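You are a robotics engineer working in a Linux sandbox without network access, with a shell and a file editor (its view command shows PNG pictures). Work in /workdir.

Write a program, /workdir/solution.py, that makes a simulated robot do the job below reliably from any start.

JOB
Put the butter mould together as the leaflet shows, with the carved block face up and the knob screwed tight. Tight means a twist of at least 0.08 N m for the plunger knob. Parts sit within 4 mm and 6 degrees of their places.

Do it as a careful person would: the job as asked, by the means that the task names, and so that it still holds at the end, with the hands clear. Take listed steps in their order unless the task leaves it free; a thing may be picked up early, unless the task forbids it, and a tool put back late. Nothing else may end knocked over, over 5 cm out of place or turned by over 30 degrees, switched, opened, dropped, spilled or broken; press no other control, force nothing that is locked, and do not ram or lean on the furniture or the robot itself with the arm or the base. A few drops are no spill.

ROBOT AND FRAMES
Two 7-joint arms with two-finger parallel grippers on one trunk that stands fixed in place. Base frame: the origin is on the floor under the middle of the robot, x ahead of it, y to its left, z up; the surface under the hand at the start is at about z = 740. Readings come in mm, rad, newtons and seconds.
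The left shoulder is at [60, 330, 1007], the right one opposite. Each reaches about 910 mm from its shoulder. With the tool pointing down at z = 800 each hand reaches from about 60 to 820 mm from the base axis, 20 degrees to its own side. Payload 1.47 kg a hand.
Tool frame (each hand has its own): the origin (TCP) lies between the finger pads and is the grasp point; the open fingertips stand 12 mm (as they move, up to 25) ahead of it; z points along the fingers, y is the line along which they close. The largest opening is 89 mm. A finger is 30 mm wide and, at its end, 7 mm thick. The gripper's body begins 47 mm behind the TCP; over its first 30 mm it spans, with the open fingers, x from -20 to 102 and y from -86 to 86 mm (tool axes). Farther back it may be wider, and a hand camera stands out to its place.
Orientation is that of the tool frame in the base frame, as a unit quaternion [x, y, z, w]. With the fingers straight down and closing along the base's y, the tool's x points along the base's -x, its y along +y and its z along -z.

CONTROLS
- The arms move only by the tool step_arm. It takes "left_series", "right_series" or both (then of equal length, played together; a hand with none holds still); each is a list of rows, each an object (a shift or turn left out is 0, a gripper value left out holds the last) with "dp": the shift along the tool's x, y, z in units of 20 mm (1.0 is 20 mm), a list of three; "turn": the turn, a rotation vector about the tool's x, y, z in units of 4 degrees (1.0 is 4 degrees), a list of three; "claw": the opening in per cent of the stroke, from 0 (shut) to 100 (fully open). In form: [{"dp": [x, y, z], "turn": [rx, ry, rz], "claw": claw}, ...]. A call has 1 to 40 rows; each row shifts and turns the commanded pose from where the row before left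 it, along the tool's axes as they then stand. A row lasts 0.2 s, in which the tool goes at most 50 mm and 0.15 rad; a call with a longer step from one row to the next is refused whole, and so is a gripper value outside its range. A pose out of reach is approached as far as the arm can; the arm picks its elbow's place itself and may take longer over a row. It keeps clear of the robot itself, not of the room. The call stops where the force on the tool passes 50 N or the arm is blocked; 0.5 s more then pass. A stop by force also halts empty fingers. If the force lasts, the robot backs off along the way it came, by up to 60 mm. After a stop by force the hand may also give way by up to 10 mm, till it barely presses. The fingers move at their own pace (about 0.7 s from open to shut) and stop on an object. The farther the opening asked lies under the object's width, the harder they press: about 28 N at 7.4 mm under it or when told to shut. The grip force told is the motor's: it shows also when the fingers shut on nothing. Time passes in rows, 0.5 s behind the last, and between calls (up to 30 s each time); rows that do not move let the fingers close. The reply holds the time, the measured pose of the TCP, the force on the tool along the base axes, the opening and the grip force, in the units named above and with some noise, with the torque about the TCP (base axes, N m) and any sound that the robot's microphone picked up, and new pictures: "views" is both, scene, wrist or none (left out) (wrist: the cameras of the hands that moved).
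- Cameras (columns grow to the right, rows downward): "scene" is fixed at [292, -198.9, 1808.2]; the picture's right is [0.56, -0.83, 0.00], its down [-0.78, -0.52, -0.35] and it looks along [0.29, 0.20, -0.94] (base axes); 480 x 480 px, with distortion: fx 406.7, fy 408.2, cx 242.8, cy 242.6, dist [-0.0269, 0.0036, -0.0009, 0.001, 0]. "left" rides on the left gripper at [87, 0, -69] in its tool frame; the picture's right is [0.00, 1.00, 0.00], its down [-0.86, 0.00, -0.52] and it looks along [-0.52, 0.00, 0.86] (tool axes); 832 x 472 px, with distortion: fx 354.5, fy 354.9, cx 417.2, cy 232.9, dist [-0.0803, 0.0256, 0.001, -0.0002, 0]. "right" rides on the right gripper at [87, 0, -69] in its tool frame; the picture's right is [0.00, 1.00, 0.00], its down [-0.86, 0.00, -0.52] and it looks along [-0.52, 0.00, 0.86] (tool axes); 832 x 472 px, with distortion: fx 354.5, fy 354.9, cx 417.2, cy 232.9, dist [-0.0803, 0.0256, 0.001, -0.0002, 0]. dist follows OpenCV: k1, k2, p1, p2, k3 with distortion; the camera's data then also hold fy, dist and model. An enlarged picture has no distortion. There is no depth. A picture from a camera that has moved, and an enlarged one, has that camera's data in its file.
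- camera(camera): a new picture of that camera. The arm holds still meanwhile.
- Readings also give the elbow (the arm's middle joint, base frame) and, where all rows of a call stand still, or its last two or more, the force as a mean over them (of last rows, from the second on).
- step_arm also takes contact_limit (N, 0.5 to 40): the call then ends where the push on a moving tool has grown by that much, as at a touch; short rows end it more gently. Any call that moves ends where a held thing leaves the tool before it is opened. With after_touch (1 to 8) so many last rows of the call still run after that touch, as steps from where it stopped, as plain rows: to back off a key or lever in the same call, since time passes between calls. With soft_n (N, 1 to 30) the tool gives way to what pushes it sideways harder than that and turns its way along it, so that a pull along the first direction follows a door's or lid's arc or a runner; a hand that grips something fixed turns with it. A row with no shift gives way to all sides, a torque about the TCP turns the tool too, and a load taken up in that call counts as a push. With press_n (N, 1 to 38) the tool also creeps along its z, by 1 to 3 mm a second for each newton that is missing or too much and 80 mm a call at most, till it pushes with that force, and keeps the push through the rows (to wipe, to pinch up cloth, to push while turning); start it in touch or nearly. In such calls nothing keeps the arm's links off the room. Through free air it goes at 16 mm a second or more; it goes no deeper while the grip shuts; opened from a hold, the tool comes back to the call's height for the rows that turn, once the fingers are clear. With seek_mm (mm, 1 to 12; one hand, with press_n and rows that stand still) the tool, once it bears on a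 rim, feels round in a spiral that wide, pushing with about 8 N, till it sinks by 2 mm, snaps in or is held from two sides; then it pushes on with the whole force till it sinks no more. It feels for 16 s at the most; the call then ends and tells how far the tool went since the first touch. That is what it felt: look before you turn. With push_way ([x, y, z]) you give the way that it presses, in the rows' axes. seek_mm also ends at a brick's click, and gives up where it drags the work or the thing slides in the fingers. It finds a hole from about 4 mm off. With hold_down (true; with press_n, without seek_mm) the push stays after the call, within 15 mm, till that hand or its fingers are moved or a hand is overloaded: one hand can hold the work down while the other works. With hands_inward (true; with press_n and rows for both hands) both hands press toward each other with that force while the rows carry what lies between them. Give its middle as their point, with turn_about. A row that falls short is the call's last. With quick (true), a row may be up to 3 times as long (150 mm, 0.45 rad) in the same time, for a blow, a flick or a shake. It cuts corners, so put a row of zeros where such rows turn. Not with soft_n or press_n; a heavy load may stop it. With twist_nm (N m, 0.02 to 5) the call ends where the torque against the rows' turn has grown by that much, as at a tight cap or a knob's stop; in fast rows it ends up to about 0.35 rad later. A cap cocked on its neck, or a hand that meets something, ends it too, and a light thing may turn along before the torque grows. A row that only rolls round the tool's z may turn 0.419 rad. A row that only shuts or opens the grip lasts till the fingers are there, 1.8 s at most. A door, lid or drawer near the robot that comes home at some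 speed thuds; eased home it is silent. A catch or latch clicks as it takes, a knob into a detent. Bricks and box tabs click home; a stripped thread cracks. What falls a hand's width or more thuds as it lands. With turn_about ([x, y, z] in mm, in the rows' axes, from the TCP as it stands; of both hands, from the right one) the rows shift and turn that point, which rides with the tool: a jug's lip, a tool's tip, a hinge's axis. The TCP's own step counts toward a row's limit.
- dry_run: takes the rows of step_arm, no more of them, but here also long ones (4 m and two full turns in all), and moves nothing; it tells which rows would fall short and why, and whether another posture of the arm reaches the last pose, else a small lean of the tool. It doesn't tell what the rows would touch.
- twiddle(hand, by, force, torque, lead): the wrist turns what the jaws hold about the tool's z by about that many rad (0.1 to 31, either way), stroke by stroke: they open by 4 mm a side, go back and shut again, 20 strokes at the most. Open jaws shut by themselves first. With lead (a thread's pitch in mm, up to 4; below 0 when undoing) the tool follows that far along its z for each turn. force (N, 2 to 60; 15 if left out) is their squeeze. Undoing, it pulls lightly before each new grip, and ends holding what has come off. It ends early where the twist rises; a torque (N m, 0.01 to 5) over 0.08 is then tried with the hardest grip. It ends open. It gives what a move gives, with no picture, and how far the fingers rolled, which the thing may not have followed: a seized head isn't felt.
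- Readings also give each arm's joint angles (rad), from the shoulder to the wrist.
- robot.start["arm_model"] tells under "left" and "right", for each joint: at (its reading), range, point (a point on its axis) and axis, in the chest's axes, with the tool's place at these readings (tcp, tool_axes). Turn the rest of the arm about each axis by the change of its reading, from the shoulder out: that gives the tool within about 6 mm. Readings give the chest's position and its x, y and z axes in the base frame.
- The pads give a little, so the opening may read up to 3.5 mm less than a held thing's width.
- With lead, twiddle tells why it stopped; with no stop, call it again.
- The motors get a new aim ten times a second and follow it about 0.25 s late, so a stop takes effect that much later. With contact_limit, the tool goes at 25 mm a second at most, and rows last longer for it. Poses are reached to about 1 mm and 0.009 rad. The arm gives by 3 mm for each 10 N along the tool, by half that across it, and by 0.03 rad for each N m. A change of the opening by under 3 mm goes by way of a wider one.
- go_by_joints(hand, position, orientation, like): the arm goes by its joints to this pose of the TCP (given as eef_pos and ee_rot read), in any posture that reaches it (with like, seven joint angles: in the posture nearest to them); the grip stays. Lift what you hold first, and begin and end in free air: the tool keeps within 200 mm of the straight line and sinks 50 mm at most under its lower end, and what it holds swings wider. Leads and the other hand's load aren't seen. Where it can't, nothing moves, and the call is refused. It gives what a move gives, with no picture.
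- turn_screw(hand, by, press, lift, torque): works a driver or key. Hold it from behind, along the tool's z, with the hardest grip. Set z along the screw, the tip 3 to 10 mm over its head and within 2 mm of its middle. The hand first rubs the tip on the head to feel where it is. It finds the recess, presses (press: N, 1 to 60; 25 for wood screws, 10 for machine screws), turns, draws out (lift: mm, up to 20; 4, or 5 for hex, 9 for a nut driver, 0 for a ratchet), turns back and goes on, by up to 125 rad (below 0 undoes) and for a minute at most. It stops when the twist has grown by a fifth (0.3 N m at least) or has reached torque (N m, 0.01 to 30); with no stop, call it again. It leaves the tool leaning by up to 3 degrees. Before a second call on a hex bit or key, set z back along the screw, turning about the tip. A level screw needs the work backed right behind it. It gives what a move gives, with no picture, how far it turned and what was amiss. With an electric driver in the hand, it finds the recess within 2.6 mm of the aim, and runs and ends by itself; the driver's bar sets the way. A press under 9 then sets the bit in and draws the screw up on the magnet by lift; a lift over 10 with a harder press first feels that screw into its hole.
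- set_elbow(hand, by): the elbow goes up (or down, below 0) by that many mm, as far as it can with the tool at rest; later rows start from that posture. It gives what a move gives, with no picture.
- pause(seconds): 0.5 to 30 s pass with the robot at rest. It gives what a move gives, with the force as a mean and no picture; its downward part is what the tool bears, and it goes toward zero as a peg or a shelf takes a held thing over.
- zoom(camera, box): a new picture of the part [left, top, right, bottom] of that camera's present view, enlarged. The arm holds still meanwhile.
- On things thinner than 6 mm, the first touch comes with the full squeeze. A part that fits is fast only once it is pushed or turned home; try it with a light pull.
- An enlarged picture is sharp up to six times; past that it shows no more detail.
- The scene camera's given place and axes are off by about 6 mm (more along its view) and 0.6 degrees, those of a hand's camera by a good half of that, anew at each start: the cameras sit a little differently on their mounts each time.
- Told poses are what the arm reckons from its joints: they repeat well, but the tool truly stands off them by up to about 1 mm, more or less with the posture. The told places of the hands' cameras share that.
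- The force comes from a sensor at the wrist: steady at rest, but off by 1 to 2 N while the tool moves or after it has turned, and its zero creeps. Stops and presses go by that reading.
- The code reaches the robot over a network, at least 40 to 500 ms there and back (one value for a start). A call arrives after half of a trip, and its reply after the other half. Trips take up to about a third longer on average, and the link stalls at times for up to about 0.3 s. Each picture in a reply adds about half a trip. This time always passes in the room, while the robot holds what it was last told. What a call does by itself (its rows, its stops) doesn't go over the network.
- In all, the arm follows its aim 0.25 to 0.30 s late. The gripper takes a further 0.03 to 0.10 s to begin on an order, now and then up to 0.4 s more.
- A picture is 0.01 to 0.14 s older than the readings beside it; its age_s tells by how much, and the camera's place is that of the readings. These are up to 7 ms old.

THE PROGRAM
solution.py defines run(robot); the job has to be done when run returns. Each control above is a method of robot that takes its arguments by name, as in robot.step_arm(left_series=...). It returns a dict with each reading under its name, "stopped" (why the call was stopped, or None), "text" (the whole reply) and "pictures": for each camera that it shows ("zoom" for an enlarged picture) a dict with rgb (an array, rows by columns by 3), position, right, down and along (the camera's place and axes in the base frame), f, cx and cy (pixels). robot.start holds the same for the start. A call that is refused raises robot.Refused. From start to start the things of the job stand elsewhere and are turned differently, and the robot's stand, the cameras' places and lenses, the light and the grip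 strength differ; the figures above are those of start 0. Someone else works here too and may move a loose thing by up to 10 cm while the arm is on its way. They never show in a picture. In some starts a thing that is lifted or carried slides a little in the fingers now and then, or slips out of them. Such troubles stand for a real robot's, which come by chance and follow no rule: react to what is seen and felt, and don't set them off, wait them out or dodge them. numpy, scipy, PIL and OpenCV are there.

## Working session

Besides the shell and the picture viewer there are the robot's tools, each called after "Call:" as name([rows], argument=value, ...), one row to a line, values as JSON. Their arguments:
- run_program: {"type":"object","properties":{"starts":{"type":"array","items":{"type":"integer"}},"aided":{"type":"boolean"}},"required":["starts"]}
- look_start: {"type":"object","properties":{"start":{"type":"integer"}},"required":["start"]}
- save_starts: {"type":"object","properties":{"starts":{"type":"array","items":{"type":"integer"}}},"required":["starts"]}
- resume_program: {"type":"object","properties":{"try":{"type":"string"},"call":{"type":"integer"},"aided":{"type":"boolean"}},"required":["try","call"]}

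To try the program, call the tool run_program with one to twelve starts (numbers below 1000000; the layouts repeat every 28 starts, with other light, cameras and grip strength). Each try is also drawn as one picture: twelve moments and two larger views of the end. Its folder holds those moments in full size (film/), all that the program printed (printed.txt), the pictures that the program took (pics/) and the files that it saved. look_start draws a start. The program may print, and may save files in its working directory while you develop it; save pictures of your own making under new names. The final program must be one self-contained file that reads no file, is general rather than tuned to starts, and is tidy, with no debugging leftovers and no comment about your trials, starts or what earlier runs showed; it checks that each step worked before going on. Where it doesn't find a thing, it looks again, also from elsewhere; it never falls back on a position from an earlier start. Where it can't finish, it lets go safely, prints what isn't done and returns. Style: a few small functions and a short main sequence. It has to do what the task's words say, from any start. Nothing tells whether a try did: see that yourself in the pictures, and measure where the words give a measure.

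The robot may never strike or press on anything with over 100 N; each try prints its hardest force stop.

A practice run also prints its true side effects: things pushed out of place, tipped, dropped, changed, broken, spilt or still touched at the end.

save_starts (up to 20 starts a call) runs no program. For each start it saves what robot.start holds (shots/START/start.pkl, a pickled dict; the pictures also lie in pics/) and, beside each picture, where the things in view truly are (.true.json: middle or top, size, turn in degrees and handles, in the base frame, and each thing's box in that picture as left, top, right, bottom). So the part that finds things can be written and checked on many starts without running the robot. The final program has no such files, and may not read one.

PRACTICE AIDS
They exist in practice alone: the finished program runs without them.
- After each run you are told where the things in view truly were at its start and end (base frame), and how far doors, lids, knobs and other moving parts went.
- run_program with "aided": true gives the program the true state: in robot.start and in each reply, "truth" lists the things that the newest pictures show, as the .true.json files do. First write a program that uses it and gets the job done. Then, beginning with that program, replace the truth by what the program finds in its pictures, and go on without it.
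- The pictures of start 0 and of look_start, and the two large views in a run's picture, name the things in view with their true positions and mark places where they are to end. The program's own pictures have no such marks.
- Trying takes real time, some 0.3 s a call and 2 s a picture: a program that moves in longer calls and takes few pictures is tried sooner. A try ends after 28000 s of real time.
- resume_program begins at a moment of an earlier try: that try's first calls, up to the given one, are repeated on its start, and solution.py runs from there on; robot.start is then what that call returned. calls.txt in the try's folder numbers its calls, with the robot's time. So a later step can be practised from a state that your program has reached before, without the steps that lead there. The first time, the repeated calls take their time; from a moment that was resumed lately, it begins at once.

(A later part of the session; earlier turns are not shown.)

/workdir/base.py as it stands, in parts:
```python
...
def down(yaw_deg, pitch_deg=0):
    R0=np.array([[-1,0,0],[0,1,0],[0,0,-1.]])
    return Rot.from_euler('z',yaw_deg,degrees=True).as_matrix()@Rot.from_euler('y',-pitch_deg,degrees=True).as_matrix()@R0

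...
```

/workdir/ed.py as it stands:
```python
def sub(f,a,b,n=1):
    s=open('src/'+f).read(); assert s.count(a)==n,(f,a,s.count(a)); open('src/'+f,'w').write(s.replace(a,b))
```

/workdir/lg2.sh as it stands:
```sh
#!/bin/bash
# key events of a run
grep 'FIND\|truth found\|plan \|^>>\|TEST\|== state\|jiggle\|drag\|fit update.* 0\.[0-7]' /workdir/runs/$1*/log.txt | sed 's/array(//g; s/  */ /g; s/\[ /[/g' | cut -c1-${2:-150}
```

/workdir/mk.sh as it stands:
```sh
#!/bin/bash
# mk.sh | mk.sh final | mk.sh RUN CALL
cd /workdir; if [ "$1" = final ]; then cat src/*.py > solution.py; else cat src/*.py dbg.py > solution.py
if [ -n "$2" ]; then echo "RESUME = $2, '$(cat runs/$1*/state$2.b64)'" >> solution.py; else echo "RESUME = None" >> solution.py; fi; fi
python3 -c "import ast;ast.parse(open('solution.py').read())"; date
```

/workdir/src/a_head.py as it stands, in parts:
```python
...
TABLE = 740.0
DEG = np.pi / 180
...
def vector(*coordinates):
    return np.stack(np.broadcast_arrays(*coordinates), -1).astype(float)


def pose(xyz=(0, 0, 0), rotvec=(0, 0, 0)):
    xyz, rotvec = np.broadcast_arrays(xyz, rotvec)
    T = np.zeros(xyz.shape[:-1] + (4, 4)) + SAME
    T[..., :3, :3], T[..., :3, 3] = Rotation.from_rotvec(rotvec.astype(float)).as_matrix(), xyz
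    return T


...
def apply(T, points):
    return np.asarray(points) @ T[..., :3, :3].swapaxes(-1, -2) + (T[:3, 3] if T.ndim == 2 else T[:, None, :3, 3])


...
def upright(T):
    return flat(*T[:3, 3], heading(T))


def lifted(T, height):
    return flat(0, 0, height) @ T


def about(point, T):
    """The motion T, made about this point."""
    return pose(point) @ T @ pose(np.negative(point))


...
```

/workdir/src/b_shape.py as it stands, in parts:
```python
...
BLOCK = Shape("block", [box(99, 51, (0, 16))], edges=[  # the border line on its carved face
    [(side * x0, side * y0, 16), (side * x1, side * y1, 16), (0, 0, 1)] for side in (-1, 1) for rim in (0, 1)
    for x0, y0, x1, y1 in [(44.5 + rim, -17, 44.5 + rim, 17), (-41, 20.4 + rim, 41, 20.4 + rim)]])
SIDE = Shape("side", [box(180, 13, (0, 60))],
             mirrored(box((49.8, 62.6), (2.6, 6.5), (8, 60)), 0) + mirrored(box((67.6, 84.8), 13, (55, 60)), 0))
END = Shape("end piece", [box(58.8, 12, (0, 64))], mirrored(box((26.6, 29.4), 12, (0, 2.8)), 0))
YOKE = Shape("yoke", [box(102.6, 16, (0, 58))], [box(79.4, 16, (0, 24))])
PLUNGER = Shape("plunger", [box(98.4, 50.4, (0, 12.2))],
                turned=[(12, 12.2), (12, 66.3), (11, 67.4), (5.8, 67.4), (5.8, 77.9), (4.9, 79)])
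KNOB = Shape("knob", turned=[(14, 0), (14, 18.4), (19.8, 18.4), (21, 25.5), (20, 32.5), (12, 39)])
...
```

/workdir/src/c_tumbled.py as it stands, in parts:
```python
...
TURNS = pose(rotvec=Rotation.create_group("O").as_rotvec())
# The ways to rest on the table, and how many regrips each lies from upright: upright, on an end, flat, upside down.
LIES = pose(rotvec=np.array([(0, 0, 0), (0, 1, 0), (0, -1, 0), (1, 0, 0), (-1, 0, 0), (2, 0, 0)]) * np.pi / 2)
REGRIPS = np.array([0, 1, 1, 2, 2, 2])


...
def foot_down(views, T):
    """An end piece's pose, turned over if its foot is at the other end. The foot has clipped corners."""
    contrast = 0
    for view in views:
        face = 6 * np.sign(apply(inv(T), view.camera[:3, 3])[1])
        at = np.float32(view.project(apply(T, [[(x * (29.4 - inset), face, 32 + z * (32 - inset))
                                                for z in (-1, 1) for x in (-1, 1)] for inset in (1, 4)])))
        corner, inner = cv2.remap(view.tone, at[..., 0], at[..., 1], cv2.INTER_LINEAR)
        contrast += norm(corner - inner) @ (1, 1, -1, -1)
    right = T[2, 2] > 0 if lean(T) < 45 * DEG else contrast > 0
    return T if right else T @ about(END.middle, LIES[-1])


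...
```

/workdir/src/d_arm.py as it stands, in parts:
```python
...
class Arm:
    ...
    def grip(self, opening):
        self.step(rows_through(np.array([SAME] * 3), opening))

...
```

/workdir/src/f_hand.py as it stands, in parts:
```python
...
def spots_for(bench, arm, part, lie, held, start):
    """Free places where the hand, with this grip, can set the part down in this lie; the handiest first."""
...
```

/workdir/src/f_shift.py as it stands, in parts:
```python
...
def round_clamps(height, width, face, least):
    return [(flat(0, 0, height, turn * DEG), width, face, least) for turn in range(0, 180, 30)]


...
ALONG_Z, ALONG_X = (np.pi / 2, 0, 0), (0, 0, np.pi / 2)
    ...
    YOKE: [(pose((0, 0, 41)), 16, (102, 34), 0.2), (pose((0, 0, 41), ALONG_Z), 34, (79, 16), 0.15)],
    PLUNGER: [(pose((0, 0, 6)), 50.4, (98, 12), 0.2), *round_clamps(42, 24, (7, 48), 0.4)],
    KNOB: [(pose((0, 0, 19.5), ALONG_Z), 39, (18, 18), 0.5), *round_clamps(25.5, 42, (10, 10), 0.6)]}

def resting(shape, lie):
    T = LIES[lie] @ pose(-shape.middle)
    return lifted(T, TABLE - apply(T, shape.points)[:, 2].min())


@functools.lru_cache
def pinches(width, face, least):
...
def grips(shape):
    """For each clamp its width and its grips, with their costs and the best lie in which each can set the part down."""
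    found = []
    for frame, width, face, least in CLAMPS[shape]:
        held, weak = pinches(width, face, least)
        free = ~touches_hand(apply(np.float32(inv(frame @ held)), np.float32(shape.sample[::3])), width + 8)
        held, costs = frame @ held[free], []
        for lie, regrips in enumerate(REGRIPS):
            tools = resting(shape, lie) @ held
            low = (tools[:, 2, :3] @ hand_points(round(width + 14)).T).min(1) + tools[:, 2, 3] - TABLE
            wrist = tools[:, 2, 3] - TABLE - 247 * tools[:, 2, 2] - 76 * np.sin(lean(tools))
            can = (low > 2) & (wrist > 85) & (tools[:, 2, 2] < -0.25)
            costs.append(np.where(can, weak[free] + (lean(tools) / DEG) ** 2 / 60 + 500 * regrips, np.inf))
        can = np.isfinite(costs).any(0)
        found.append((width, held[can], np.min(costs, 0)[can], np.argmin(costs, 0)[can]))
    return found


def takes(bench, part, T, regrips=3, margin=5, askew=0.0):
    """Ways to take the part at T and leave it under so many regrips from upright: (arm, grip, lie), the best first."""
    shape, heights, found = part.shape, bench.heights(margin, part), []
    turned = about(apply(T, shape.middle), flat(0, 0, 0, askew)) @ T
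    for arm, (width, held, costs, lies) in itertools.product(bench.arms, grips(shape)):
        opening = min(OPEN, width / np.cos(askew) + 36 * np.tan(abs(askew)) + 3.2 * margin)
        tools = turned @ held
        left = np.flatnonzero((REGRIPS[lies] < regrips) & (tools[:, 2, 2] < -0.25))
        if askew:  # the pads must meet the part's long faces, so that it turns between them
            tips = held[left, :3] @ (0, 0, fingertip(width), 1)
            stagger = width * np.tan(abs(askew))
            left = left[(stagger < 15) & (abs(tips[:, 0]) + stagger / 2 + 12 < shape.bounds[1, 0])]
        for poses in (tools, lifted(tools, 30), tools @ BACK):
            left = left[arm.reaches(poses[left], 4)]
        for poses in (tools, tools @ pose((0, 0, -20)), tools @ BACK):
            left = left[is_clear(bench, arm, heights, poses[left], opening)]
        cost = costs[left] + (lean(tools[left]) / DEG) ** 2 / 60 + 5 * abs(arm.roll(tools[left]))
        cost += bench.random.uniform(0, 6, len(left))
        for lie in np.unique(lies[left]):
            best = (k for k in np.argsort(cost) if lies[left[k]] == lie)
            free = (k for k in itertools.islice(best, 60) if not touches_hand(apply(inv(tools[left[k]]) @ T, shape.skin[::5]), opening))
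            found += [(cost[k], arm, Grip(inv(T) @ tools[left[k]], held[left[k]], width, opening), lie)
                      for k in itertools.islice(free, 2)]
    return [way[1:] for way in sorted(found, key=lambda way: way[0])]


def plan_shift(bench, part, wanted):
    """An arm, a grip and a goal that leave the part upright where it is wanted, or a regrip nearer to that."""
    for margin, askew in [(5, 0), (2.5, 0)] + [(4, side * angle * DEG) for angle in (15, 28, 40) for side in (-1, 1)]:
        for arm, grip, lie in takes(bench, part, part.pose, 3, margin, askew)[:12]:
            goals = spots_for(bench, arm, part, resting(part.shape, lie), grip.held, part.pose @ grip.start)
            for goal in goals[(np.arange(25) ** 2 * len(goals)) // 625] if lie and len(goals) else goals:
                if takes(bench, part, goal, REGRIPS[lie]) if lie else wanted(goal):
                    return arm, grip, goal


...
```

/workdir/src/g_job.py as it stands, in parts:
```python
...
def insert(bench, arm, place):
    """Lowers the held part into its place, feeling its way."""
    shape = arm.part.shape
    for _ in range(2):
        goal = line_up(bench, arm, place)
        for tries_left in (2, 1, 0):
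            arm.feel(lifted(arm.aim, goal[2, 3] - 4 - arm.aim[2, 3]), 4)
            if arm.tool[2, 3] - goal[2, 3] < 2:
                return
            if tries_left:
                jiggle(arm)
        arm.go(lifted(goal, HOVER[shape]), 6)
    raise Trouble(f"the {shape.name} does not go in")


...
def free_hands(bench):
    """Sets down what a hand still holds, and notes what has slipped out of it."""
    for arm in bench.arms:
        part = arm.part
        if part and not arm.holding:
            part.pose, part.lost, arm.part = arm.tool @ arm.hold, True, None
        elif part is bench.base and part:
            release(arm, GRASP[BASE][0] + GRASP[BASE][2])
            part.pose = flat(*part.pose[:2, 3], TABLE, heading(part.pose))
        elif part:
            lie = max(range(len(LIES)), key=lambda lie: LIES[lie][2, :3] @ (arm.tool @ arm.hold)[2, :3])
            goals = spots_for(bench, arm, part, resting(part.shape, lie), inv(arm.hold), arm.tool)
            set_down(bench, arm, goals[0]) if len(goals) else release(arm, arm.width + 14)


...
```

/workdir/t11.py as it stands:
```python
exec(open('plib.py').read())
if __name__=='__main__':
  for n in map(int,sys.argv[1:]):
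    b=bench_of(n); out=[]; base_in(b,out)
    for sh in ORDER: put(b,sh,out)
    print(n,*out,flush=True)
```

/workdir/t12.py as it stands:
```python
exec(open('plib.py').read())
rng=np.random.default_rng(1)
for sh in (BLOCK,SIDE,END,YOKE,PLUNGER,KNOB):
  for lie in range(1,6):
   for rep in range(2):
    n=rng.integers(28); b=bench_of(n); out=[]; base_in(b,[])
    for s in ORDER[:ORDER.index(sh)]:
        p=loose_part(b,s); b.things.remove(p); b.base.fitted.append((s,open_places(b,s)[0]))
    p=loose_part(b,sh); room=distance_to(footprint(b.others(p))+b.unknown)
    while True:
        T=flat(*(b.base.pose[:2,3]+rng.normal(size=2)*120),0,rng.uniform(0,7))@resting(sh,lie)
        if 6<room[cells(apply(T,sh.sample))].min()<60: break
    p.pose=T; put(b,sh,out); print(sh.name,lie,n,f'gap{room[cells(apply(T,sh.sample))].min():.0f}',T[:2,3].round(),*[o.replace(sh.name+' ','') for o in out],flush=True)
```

View /workdir/v/a.png

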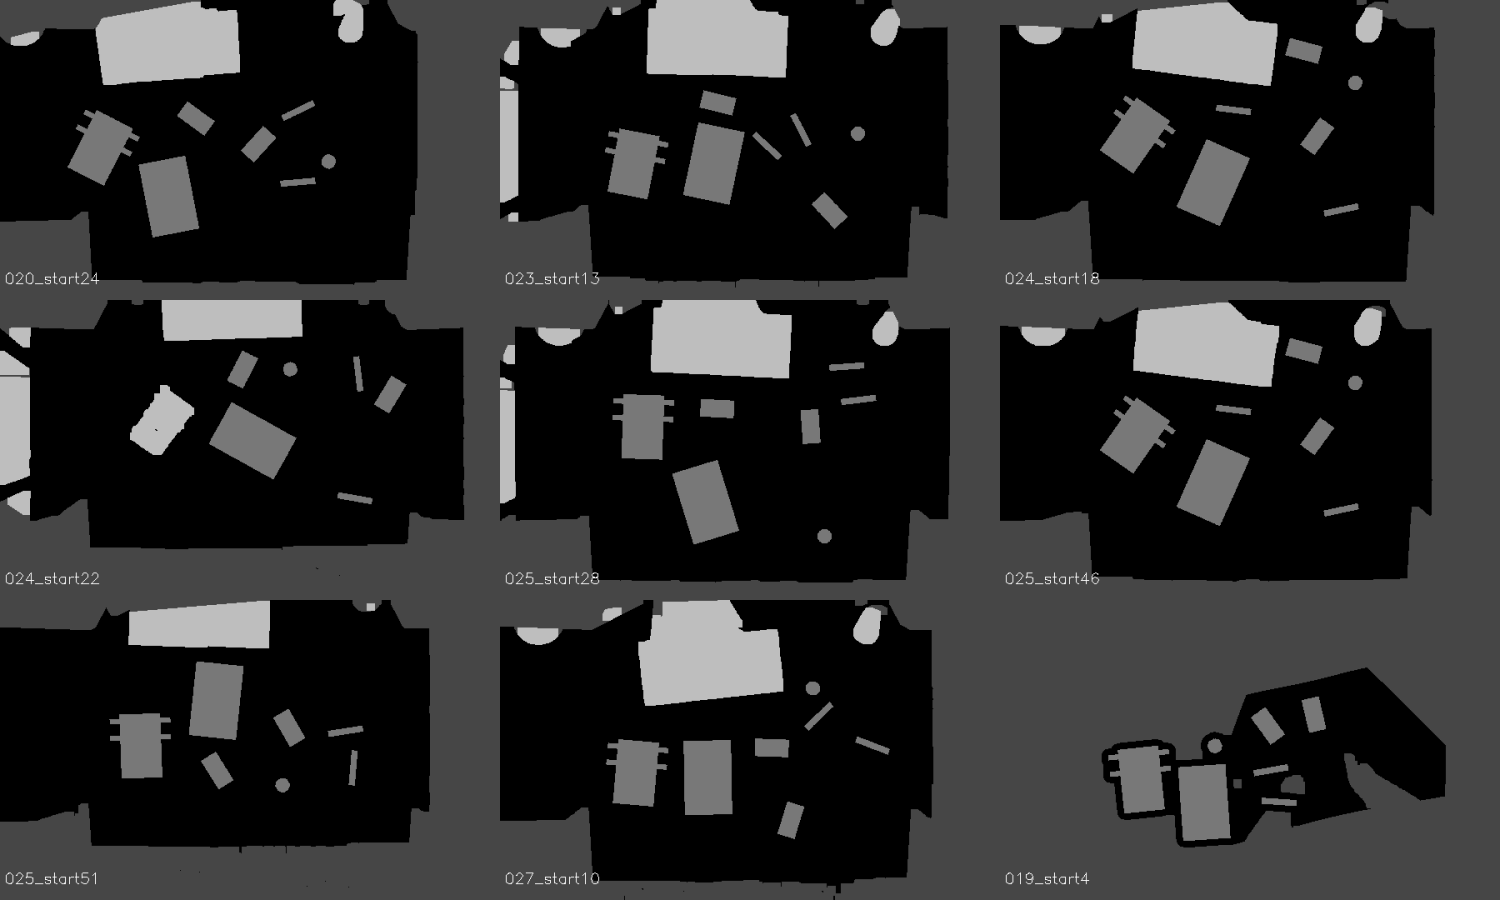

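```bash
cd /workdir && rm unk.pkl && python3 t11.py 26 21 && ./mk.sh 027 345 && echo "DROPS.update({'plunger':[(-2,0,0)], 'knob':[(-2,0,0)]})" >> solution.py; sed -n 343,347p runs/027*/calls.txt | cut -c1-150
```

```text
020_start24 stock 16.6
26 base50/-0l r l l l l r r r [knob r w42/58 lean4>4 d31 up[0,0,1] 1s] r
21 base60/0l r l l l l r r r r
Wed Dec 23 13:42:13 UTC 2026
343 703.6 s camera
344 706.6 s step_arm
345 706.8 s camera
346 722.2 s step_arm
347 722.4 s camera
```

Call:
resume_program(try="027_start10", call=345, aided=true)

```text
start 10: the program ran to its end; ended at 1522 s after 348 calls; force stops 0; side effects: none; picture: runs/028_start10/film.png
truly, at the start (base frame, mm): mould base middle [516.0, 125.0, 755.0], turned -179.0 degrees; carved block middle [388.0, -124.0, 748.0], turned 163.0 degrees; long side middle [555.0, 338.0, 776.0], turned 85.0 degrees; end piece middle [455.0, 347.0, 778.0], turned -95.0 degrees; mould yoke middle [700.0, -208.0, 769.0], turned 134.0 degrees; long side middle [605.0, 334.0, 776.0], turned 85.0 degrees; end piece middle [505.0, 343.0, 778.0], turned -95.0 degrees; mould yoke middle [612.0, -369.0, 769.0], turned 69.0 degrees; butter plunger middle [605.0, -67.0, 779.0], turned 88.0 degrees; plunger knob middle [784.0, -190.0, 759.0], turned 177.0 degrees; drying rest middle [530.0, 341.0, 752.0], turned -95.0 degrees
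truly, at the end (base frame, mm): mould base middle [441.0, 81.0, 755.0], turned 167.0 degrees; carved block middle [441.0, 81.0, 774.0], turned 167.0 degrees; long side middle [434.0, 49.0, 792.0], turned -13.0 degrees; end piece middle [387.0, 93.0, 802.0], turned 77.0 degrees; mould yoke middle [515.0, 63.0, 822.0], turned 77.0 degrees; long side middle [449.0, 112.0, 792.0], turned 167.0 degrees; end piece middle [496.0, 68.0, 802.0], turned 77.0 degrees; mould yoke middle [367.0, 97.0, 822.0], turned -103.0 degrees; butter plunger middle [662.0, 207.0, 766.0], turned -100.0 degrees; plunger knob middle [784.0, -190.0, 759.0], turned 177.0 degrees; leaflet middle [844.0, 114.0, 873.0], turned -84.0 degrees; drying rest middle [530.0, 341.0, 752.0], turned -95.0 degrees
[417] the plunger slipped out
[452] the plunger is not found
[485] the plunger is not where it was
[511] the plunger is not where it was
[538] the left arm fell short of its aim
[567] the plunger is not where it was
[597] the plunger is not where it was
[627] the right arm fell short of its aim
[636] no hand can take the plunger
[644] no hand can take the plunger
[653] no hand can take the plunger
[661] no hand can take the plunger
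[669] no hand can take the plunger
[677] no hand can take the plunger
[685] no hand can take the plunger
[693] no hand can take the plunger
Traceback (most recent call last):
  File "solution.py", line 1586, in run
    assemble(bench)
  File "solution.py", line 1488, in assemble
    raise Trouble("still to be fitted: " + ", ".join(shape.name for shape in left))
<run_path>.Trouble: still to be fitted: plunger, knob

real 1928 cpu 184
```

```bash
cd /workdir && ./lg2.sh 028 200 | sed -n 1,100p
```

```text
== state 345 fit_part yoke cpu 1
 plan yoke [553.81 10.42 748. ] up [0. 1. 0.] -> None cpu 1
346 712s/721 l shift_part/drag/travel 14 [566.6 2.4 874.2] F [-0.7 -0.1 -0.5] M [0.03 -0.11 0.02] w 0.0 21.7 
347 714s/724 l shift_part/drag/travel/go 6 [565.2 2. 795.1] F [-1. -0.5 -0.7] M [0.09 -0.12 0.03] w 0.0 22.1 
348 716s/727 l shift_part/drag/feel 10 [566.5 2.7 782.7] F [0.3 0.3 0.9] M [-0.05 0.08 -0.02] w 0.0 21.4 stopped in row 8 (left hand): TOUCH 
349 722s/739 l shift_part/drag/wipe 27 [500.8 -109.3 782.8] F [-0.2 1.5 3.7] M [0.09 0.05 -0.02] w 0.0 21.1 
350 724s/741 l shift_part/drag/go 3 [501.6 -109.4 821.5] F [0. -0.2 -0.1] M [0.03 -0.02 0. ] w 0.0 22.6 
351 725s/743 l shift_part/drag/look_again/look_round/travel/make_room/park/go 4 [499.4 -109.5 959.2] F [-0.5 0.2 -0.3] M [-0.03 -0.09 0. ] w 0.0 21.7 
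352 729s/748 l shift_part/drag/look_again/look_round/travel/make_room/park/go 13 [398.4 428.9 1028.5] F [0.1 0.1 0. ] M [-0.02 0. 0. ] w 0.0 22.0 
353 732s/752 r shift_part/drag/look_again/look_round/travel 12 [469.2 -155.9 965. ] F [0.3 0.7 -0.1] M [-0.1 0.03 -0.01] w 88.7 0.0 
355 736s/756 r shift_part/drag/look_again/look_round/travel 10 [532.4 -103.1 964.6] F [-0.5 0.3 0.2] M [-0.04 -0.07 0. ] w 88.7 0.0 
357 739s/761 r shift_part/drag/look_again/look_round/travel 10 [497.8 -25.4 964.2] F [0.1 -0.1 0.3] M [0.01 0.01 -0.01] w 88.7 0.0 
359 742s/766 r shift_part/drag/look_again/look_round/travel 10 [415.5 -36.1 964.7] F [0.1 0.4 -0.3] M [-0.07 0.01 -0.02] w 88.7 0.0 
 FIND [354, 356, 358, 360] yoke 0.81 [500.07 -93.12 747.22] near [488.81 -102.16 748. ] cpu 5
 truth found yoke off [-0.07 0.12 0.78] tilt 90 mine 89.5 yaw -142.0 mine 37.9
 fit update 354 yoke 0.81 [0.13 0. 0.01] [-0. 0.05 0. ]
== state 360 fit_part yoke cpu 11
 plan yoke [500.2 -93.03 748. ] up [-0. 1. 0.] -> ('right', 34, 'lean', 52, 38, [420. , -150. , 791.3]), 'up', [-1., 0., 0.])) cpu 0
== state 373 fit_part yoke cpu 12
 plan yoke [420. -150. 791.3] up [-1. 0. 0.] -> ('right', 16, 'lean', 43, 47, [450., -150., 769.]), 'up', [0., 0., 1.])) cpu 0
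== state 387 fit_part yoke cpu 13
== state 406 fit_part plunger cpu 14
 TEST DROP
>> the plunger slipped out
== state 417 recover () cpu 14
 FIND [422, 426, 430, 434] plunger -0.29 [430.12 83. 766. ] near [458.8 62.83 915.99] cpu 6
 truth found plunger off [70.88 112. -8. ] tilt 104 mine 173.7 yaw -89.0 mine 166.9
 FIND [437, 439, 441, 443, 446, 448, 450, 452] plunger 0.55 [782.8 -39.52 785.13] near [458.8 62.83 915.99] cpu 10
 truth found plunger off [1.2 -150.48 -26.13] tilt 0 mine 35.2 yaw 177.0 mine -69.6
== state 452 fit_part plunger cpu 36
>> the plunger is not found
== state 452 recover () cpu 36
 FIND [456, 460, 464, 468] plunger 0.87 [499.85 194.97 756.92] near [458.8 62.83 915.99] cpu 5
 truth found plunger off [1.15 0.03 1.08] tilt 104 mine 104.6 yaw -89.0 mine 91.3
== state 468 fit_part plunger cpu 45
 plan plunger [499.87 194.78 758.37] up [0. -0.97 -0.25] -> ('left', 24, 'lean', 30, 60, [660. , 210. , 789.2]), 'up', [1., 0., 0.])) cpu 2
== state 481 fit_part plunger cpu 48
 plan plunger [660. 210. 789.2] up [1. 0. 0.] -> ('left', 24, 'lean', 43, 58, [720. , 480. , 779.5]), 'up', [0., 0., 1.])) cpu 0
>> the plunger is not where it was
== state 485 recover () cpu 49
 FIND [488, 490, 492, 494] plunger 0.85 [642.75 220.22 765.95] near [660. 210. 789.2] cpu 5
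 truth found plunger off [-0.75 -1.22 0.05] tilt 124 mine 124.0 yaw -86.0 mine 93.8
 fit update 488 plunger 0.85 [0.02 0.13 0.02] [0.11 0. -0.07]
== state 494 fit_part plunger cpu 56
 plan plunger [642.8 220.25 766.27] up [0.83 0. -0.56] -> ('left', 24, 'lean', 26, 8, [660. , 210. , 789.2]), 'up', [1., 0., 0.])) cpu 0
== state 507 fit_part plunger cpu 57
 plan plunger [660. 210. 789.2] up [1. 0. 0.] -> ('left', 24, 'lean', 43, 58, [720. , 480. , 779.5]), 'up', [0., 0., 1.])) cpu 0
>> the plunger is not where it was
== state 511 recover () cpu 58
 FIND [514, 516, 518, 520] plunger 0.84 [675.06 236.33 764.71] near [660. 210. 789.2] cpu 6
 truth found plunger off [-0.06 -1.33 1.29] tilt 124 mine 124.1 yaw -120.0 mine -119.6
 fit update 514 plunger 0.84 [-0.37 -0.04 0.55] [-0.11 0. -0.07]
== state 520 fit_part plunger cpu 67
 plan plunger [675.36 236.93 766.34] up [-0.83 0. -0.56] -> ('left', 50.4, 'lean', 3, 31, [660. , 210. , 789.2]), 'up', [-1., 0., 0.])) cpu 0
== state 533 fit_part plunger cpu 68
 plan plunger [660. 210. 789.2] up [-1. 0. 0.] -> ('left', 24, 'lean', 43, 58, [630. , 210. , 779.5]), 'up', [0., 0., 1.])) cpu 1
>> the left arm fell short of its aim
== state 538 recover () cpu 69
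 FIND [542, 544, 546, 548] plunger 0.88 [663.06 229.77 763.95] near [660. 210. 789.2] cpu 6
 truth found plunger off [-0.06 -0.77 2.05] tilt 124 mine 124.2 yaw -100.0 mine -100.1
 fit update 542 plunger 0.83 [-0.52 -0.29 0.77] [-0.05 0. -0.03]
== state 548 fit_part plunger cpu 78
 plan plunger [663.48 230.64 766.4 ] up [-0.83 0. -0.56] -> ('left', 50.4, 'lean', 6, 28, [660. , 180. , 789.2]), 'up', [-1., 0., 0.])) cpu 0
== state 561 fit_part plunger cpu 79
 plan plunger [660. 180. 789.2] up [-1. 0. 0.] -> ('left', 24, 'lean', 44, 56, [630. , 210. , 779.5]), 'up', [0., 0., 1.])) cpu 1
>> the plunger is not where it was
== state 567 recover () cpu 80
 FIND [572, 574, 576, 578] plunger 0.84 [661.56 206.78 764.57] near [660. 180. 789.2] cpu 6
 truth found plunger off [0.44 0.22 1.43] tilt 124 mine 124.2 yaw -100.0 mine -99.9
 fit update 572 plunger 0.82 [-0.43 -0.04 0.63] [-0.16 0. -0.11]
== state 578 fit_part plunger cpu 89
 plan plunger [661.62 207.54 766.38] up [-0.83 0. -0.56] -> ('left', 50.4, 'lean', 6, 28, [660. , 180. , 789.2]), 'up', [-1., 0., 0.])) cpu 1
== state 591 fit_part plunger cpu 90
 plan plunger [660. 180. 789.2] up [-1. 0. 0.] -> ('left', 24, 'lean', 44, 56, [630. , 210. , 779.5]), 'up', [0., 0., 1.])) cpu 0
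>> the plunger is not where it was
== state 597 recover () cpu 91
 FIND [602, 604, 606, 608] plunger 0.55 [776.79 112.88 785.65] near [660. 180. 789.2] cpu 5
 truth found plunger off [-114.79 94.12 -19.65] tilt 124 mine 27.5 yaw -100.0 mine 71.7
>> the right arm fell short of its aim
== state 627 recover () cpu 100
 FIND [630, 632, 634, 636] plunger 0.61 [792.31 86.92 794.34] near [660. 180. 789.2] cpu 7
 truth found plunger off [-130.31 120.08 -28.34] tilt 124 mine 72.5 yaw -100.0 mine 39.4
 fit update 630 plunger 0.58 [-1.36 1.79 1.41] [-0.09 -0.1 0.04]
== state 636 fit_part plunger cpu 110
 plan plunger [789.61 87.31 800.89] up [-0.63 -0.72 0.3 ] -> None cpu 2
>> no hand can take the plunger
== state 636 recover () cpu 112
 FIND [638, 640, 642, 644] plunger 0.67 [783.67 -24.48 787.21] near [789.61 87.31 800.89] cpu 7
 truth found plunger off [0.33 -165.52 -28.21] tilt 0 mine 16.8 yaw 177.0 mine 96.4
 fit update 638 plunger 0.66 [0.21 -0.75 -0.23] [0. -0. 0.01]
== state 644 fit_part plunger cpu 121
 plan plunger [784.43 -24.18 785.57] up [0.01 -0.29 0.96] -> None cpu 2
>> no hand can take the plunger
== state 644 recover () cpu 123
 FIND [647, 649, 651, 653] plunger 0.61 [781.19 -32.42 788.53] near [784.43 -24.18 785.57] cpu 7
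 truth found plunger off [2.81 -157.58 -29.53] tilt 0 mine 25.7 yaw 177.0 mine 101.4
 fit update 647 plunger 0.64 [-0.21 0.09 0.03] [-0. 0.02 -0.05]
== state 653 fit_part plunger cpu 132
 plan plunger [784.36 -24.93 785.66] up [0.01 -0.29 0.96] -> None cpu 2
>> no hand can take the plunger
```

View /workdir/runs/028_start10/film.png

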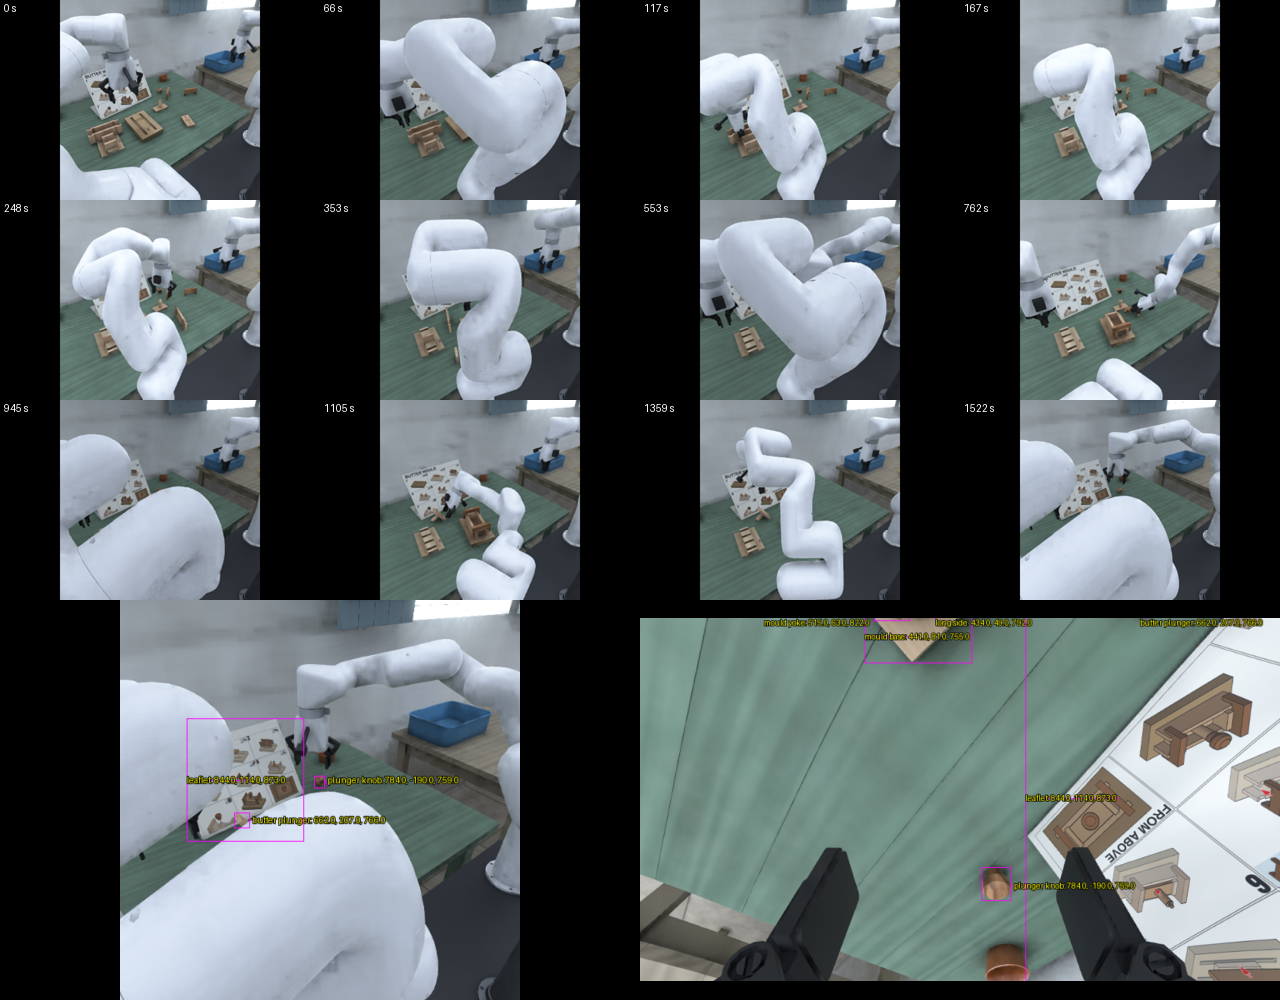

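```bash
cd /workdir && cat > /tmp/e5.py <<'EOF'
exec(open('ed.py').read())
sub('c_tumbled.py','''# The ways to rest on the table, and how many regrips each lies from upright: upright, on an end, flat, upside down.
LIES = pose(rotvec=np.array([(0, 0, 0), (0, 1, 0), (0, -1, 0), (1, 0, 0), (-1, 0, 0), (2, 0, 0)]) * np.pi / 2)
REGRIPS = np.array([0, 1, 1, 2, 2, 2])
''','')
sub('c_tumbled.py','about(END.middle, LIES[-1])','about(END.middle, pose(rotvec=(np.pi, 0, 0)))')
sub('f_shift.py','''

def resting(shape, lie):
    T = LIES[lie] @ pose(-shape.middle)
    return lifted(T, TABLE - apply(T, shape.points)[:, 2].min())
''','''# How a part can rest on the table: turned about its x and y (degrees), and so many regrips from upright.
SQUARE = [(0, 0, 0), (0, 90, 1), (0, -90, 1), (90, 0, 2), (-90, 0, 2), (180, 0, 2)]
LIES = {PLUNGER: [(0, 0, 0), (104, 0, 1), (-104, 0, 1), (0, 124, 2), (0, -124, 2)],
        KNOB: [(0, 0, 0), (0, 75, 1), (0, -75, 1), (75, 0, 1), (-75, 0, 1), (180, 0, 2)]}


@functools.lru_cache
def resting(shape):
    """The shape's pose in each of its lies, and the regrips that each needs."""
    x, y, regrips = np.transpose(LIES.get(shape, SQUARE))
    poses = pose(rotvec=vector(x, y, 0) * DEG) @ pose(-shape.middle)
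    return lifted(poses, TABLE - apply(poses, shape.points)[..., 2].min(1)), regrips
''')
sub('f_shift.py','''        for lie, regrips in enumerate(REGRIPS):
            tools = resting(shape, lie) @ held
''','''        for T, regrips in zip(*resting(shape)):
            tools = T @ held
''')
sub('f_shift.py','(REGRIPS[lies] < regrips)','(resting(shape)[1][lies] < regrips)')
sub('f_shift.py','''    for margin, askew in [(5, 0)''','''    poses, regrips = resting(part.shape)
    for margin, askew in [(5, 0)''')
sub('f_shift.py','resting(part.shape, lie), grip.held','poses[lie], grip.held')
sub('f_shift.py','REGRIPS[lie]','regrips[lie]')
sub('g_job.py','''            lie = max(range(len(LIES)), key=lambda lie: LIES[lie][2, :3] @ (arm.tool @ arm.hold)[2, :3])
            goals = spots_for(bench, arm, part, resting(part.shape, lie), inv(arm.hold), arm.tool)
''','''            lie = max(resting(part.shape)[0], key=lambda T: T[2, :3] @ (arm.tool @ arm.hold)[2, :3])
            goals = spots_for(bench, arm, part, lie, inv(arm.hold), arm.tool)
''')
s=open('t12.py').read()
s=s.replace("for sh in (BLOCK,SIDE,END,YOKE,PLUNGER,KNOB):","for sh in [SH[a] for a in sys.argv[2:]]:").replace("range(1,6)","range(1,len(resting(sh)[0]))").replace("resting(sh,lie)","resting(sh)[0][lie]").replace("range(2)","range(int(sys.argv[1]))")
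open('t12.py','w').write(s)
EOF
python3 /tmp/e5.py; (python3 t12.py 4 plunger > /tmp/p.out & python3 t12.py 3 knob > /tmp/k.out; wait); cat /tmp/p.out /tmp/k.out
```

```text
Still running in the background as job /tmp/bash_jobs.1000/ece7d33f228b (pid 5891).
```

```bash
cd /workdir; ls /tmp/bash_jobs.1000/ece7d33f228b; cat /tmp/bash_jobs.1000/ece7d33f228b/stderr | tail -5; cat /tmp/p.out /tmp/k.out; ps aux | grep t12 | head
```

```text
pid
stderr
stdout
waiter
plunger 1 13 gap48 [599. 195.] [l w24/40 lean5>5 d20 up[0,1,0] 2s] [r w24/40 lean40>64 d257 up[0,0,1] 0s] r
plunger 1 14 gap18 [277. 268.] [r w24/40 lean2>2 d294 up[0,1,0] 0s] [l w24/40 lean40>64 d97 up[0,0,1] 0s] l
plunger 1 8 gap13 [ 427. -168.] [l w24/40 lean2>2 d42 up[0,1,0] 0s] [l w24/40 lean56>48 d103 up[0,0,1] 0s] r
plunger 1 13 gap10 [271.  33.] [r w24/40 lean40>64 d215 up[0,0,1] 0s] l
plunger 2 9 gap59 [710. -48.] [l w24/40 lean56>48 d258 up[0,0,1] 0s] r
plunger 2 25 gap9 [389.  64.] [l w24/40 lean5>5 d77 up[0,-1,0] 0s] [r w24/40 lean59>45 d67 up[0,0,1] 0s] r
plunger 2 20 gap18 [ 440. -138.] [l w24/40 lean39>65 d88 up[0,0,1] 0s] r
plunger 2 8 gap51 [ 620. -254.] [r w24/40 lean1>1 d14 up[0,-1,0] 0s] [l w24/40 lean56>48 d95 up[0,0,1] 0s] r
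plunger 3 21 gap26 [356.  64.] [DRAG r 10 [-50.  87.] 64s] [DRAG r 10 [ 17. -98.] 69s] [DRAG r 10 [-12.  69.] 56s] [DRAG r 10 [50. 87.] 65s] [DRAG r 10 [12. 69.] 57s] [DRAG l 10 [50. 87.] 53s] FAIL
plunger 3 7 gap41 [316. 120.] [DRAG r 10 [100.  84.] 31s] [DRAG r 10 [-70.   0.] 48s] [DRAG r 10 [94. 34.] 38s] [DRAG l 10 [ 12. -69.] 48s] [DRAG r 10 [-100.    0.] 56s] [DRAG r 10 [-23. 128.] 36s] FAIL
plunger 3 19 gap55 [299. 309.] [DRAG r 10 [66. 24.] 70s] [DRAG r 45 [-54.  45.] 71s] [DRAG r 45 [ 54. -45.] 74s] [DRAG l 10 [54. 45.] 63s] [DRAG l 10 [ -23. -128.] 74s] [DRAG r 10 [-77.  64.] 57s] FAIL
plunger 3 22 gap32 [350.  48.] [DRAG r 10 [-50.  87.] 53s] [DRAG r 10 [ 12. -69.] 86s] [DRAG r 10 [ 23. 128.] 59s] [DRAG r 10 [-23. 128.] 74s] [DRAG r 45 [35. 61.] 99s] [DRAG r 45 [-35. -61.] 85s] FAIL
plunger 4 22 gap12 [290.  36.] [DRAG r 10 [ 65. 113.] 30s] [DRAG r 10 [35. 61.] 52s] [DRAG r 10 [-54.  45.] 62s] [DRAG r 45 [ 23. 128.] 45s] [DRAG r 45 [ 35. -61.] 44s] [DRAG r 45 [-54.  45.] 56s] FAIL
knob 1 13 gap57 [598. 153.] [l w42/58 lean30>45 d62 up[0,0,1] 2s] l
knob 1 14 gap19 [257.  20.] [l w42/58 lean6>6 d108 up[-1,0,0] 0s] [r w42/58 lean15>60 d208 up[0,0,1] 0s] r
knob 1 9 gap10 [505. -88.] [r w42/58 lean32>43 d101 up[0,0,1] 0s] r
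knob 2 23 gap55 [264.  66.] [r w42/58 lean8>8 d47 up[1,0,0] 0s] [r w42/58 lean31>44 d85 up[0,0,1] 0s] l
knob 2 9 gap31 [402.  92.] [r w42/58 lean34>41 d102 up[0,0,1] 0s] r
knob 2 25 gap10 [632. -79.] [l w42/58 lean29>29 d117 up[1,0,0] 0s] [r w42/58 lean36>39 d107 up[0,0,1] 0s] r
knob 3 13 gap38 [256. -86.] [l w42/58 lean36>39 d55 up[0,0,1] 0s] l
knob 3 24 gap24 [300. 218.] [r w42/58 lean14>61 d308 up[0,0,1] 0s] l
knob 3 2 gap7 [415.  18.] [r w42/58 lean30>45 d103 up[0,0,1] 0s] r
knob 4 22 gap42 [ 397. -162.] [l w42/58 lean32>43 d48 up[0,0,1] 0s] r
knob 4 4 gap38 [416. -17.] [l w42/58 lean37>38 d73 up[0,0,1] 0s] l
knob 4 8 gap18 [ 673. -109.] [r w39/55 lean15>15 d60 up[0,-1,0] 1s] [r w42/58 lean14>61 d68 up[0,0,1] 0s] r
knob 5 22 gap12 [243. -20.] [DRAG l 10 [ 54. -45.] 94s] [l w42/50 lean1>1 d253 up[0,0,-1] 27s] [r w42/58 lean67>38 d12 up[0,1,0] 0s] [l w42/58 lean33>42 d169 up[0,0,1] 0s] l
knob 5 3 gap45 [ 371. -101.] [r w42/66 lean10>10 d177 up[0,0,-1] 42s] [l w42/58 lean67>38 d33 up[1,0,0] 0s] [r w42/58 lean36>39 d49 up[0,0,1] 0s] r
knob 5 20 gap20 [ 474. -156.] [l w42/66 lean1>1 d116 up[0,0,-1] 42s] [l w42/58 lean67>38 d56 up[0,1,0] 1s] [r w42/58 lean33>42 d209 up[0,0,1] 0s] r
agent     6017  0.0  0.0   4320  2640 ?        S    15:00   0:00 grep t12
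```

```bash
cd /workdir && kill -- -$(cat /tmp/bash_jobs.1000/ece7d33f228b/pid); cat > /tmp/e6.py <<'EOF'
exec(open('ed.py').read())
sub('f_shift.py','''    PLUNGER: [(pose((0, 0, 6)), 50.4, (98, 12), 0.2), *round_clamps(42, 24, (7, 48), 0.4)],''','''    PLUNGER: [(pose((0, 0, 6)), 50.4, (98, 12), 0.2), (pose((0, 0, 6), ALONG_Z), 12.2, (98, 50), 0.2),
              *round_clamps(42, 24, (7, 48), 0.4)],''')
EOF
python3 /tmp/e6.py; sed -i 's/range(1,len(resting(sh)\[0\]))/range(int(os.environ.get("L0",1)),len(resting(sh)[0]))/' t12.py; L0=3 timeout 300 python3 t12.py 4 plunger
```

```text
plunger 3 13 gap23 [586. 147.] [l w12/28 lean46>59 d124 up[0,1,0] 2s] [r w24/40 lean56>48 d79 up[0,0,1] 0s] l
plunger 3 14 gap18 [261.   6.] [r w50/66 lean5>5 d76 up[-1,0,-1] 0s] [l w12/28 lean47>56 d200 up[0,-1,0] 1s] [l w24/40 lean39>65 d66 up[0,0,1] 0s] r
plunger 3 9 gap24 [390. 114.] [l w12/28 lean56>44 d258 up[0,1,0] 1s] [l w24/40 lean36>68 d138 up[0,0,1] 0s] l
plunger 3 23 gap20 [314.  78.] [l w12/28 lean49>54 d344 up[0,1,0] 1s] [l w24/40 lean40>64 d59 up[0,0,1] 0s] r
plunger 4 9 gap12 [416.  95.] [r w12/28 lean52>49 d96 up[0,1,0] 1s] [r w24/40 lean40>64 d59 up[0,0,1] 0s] l
plunger 4 25 gap20 [627.  82.] [r w12/28 lean44>62 d282 up[0,-1,0] 1s] [r w24/40 lean39>65 d38 up[0,0,1] 0s] r
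plunger 4 4 gap23 [351. -26.] [r w12/28 lean52>49 d119 up[0,1,0] 1s] [r w24/40 lean36>68 d154 up[0,0,1] 1s] r
plunger 4 10 gap25 [308. -19.] [r w12/28 lean53>48 d281 up[0,-1,0] 0s] [r w24/40 lean39>65 d56 up[0,0,1] 0s] r
```

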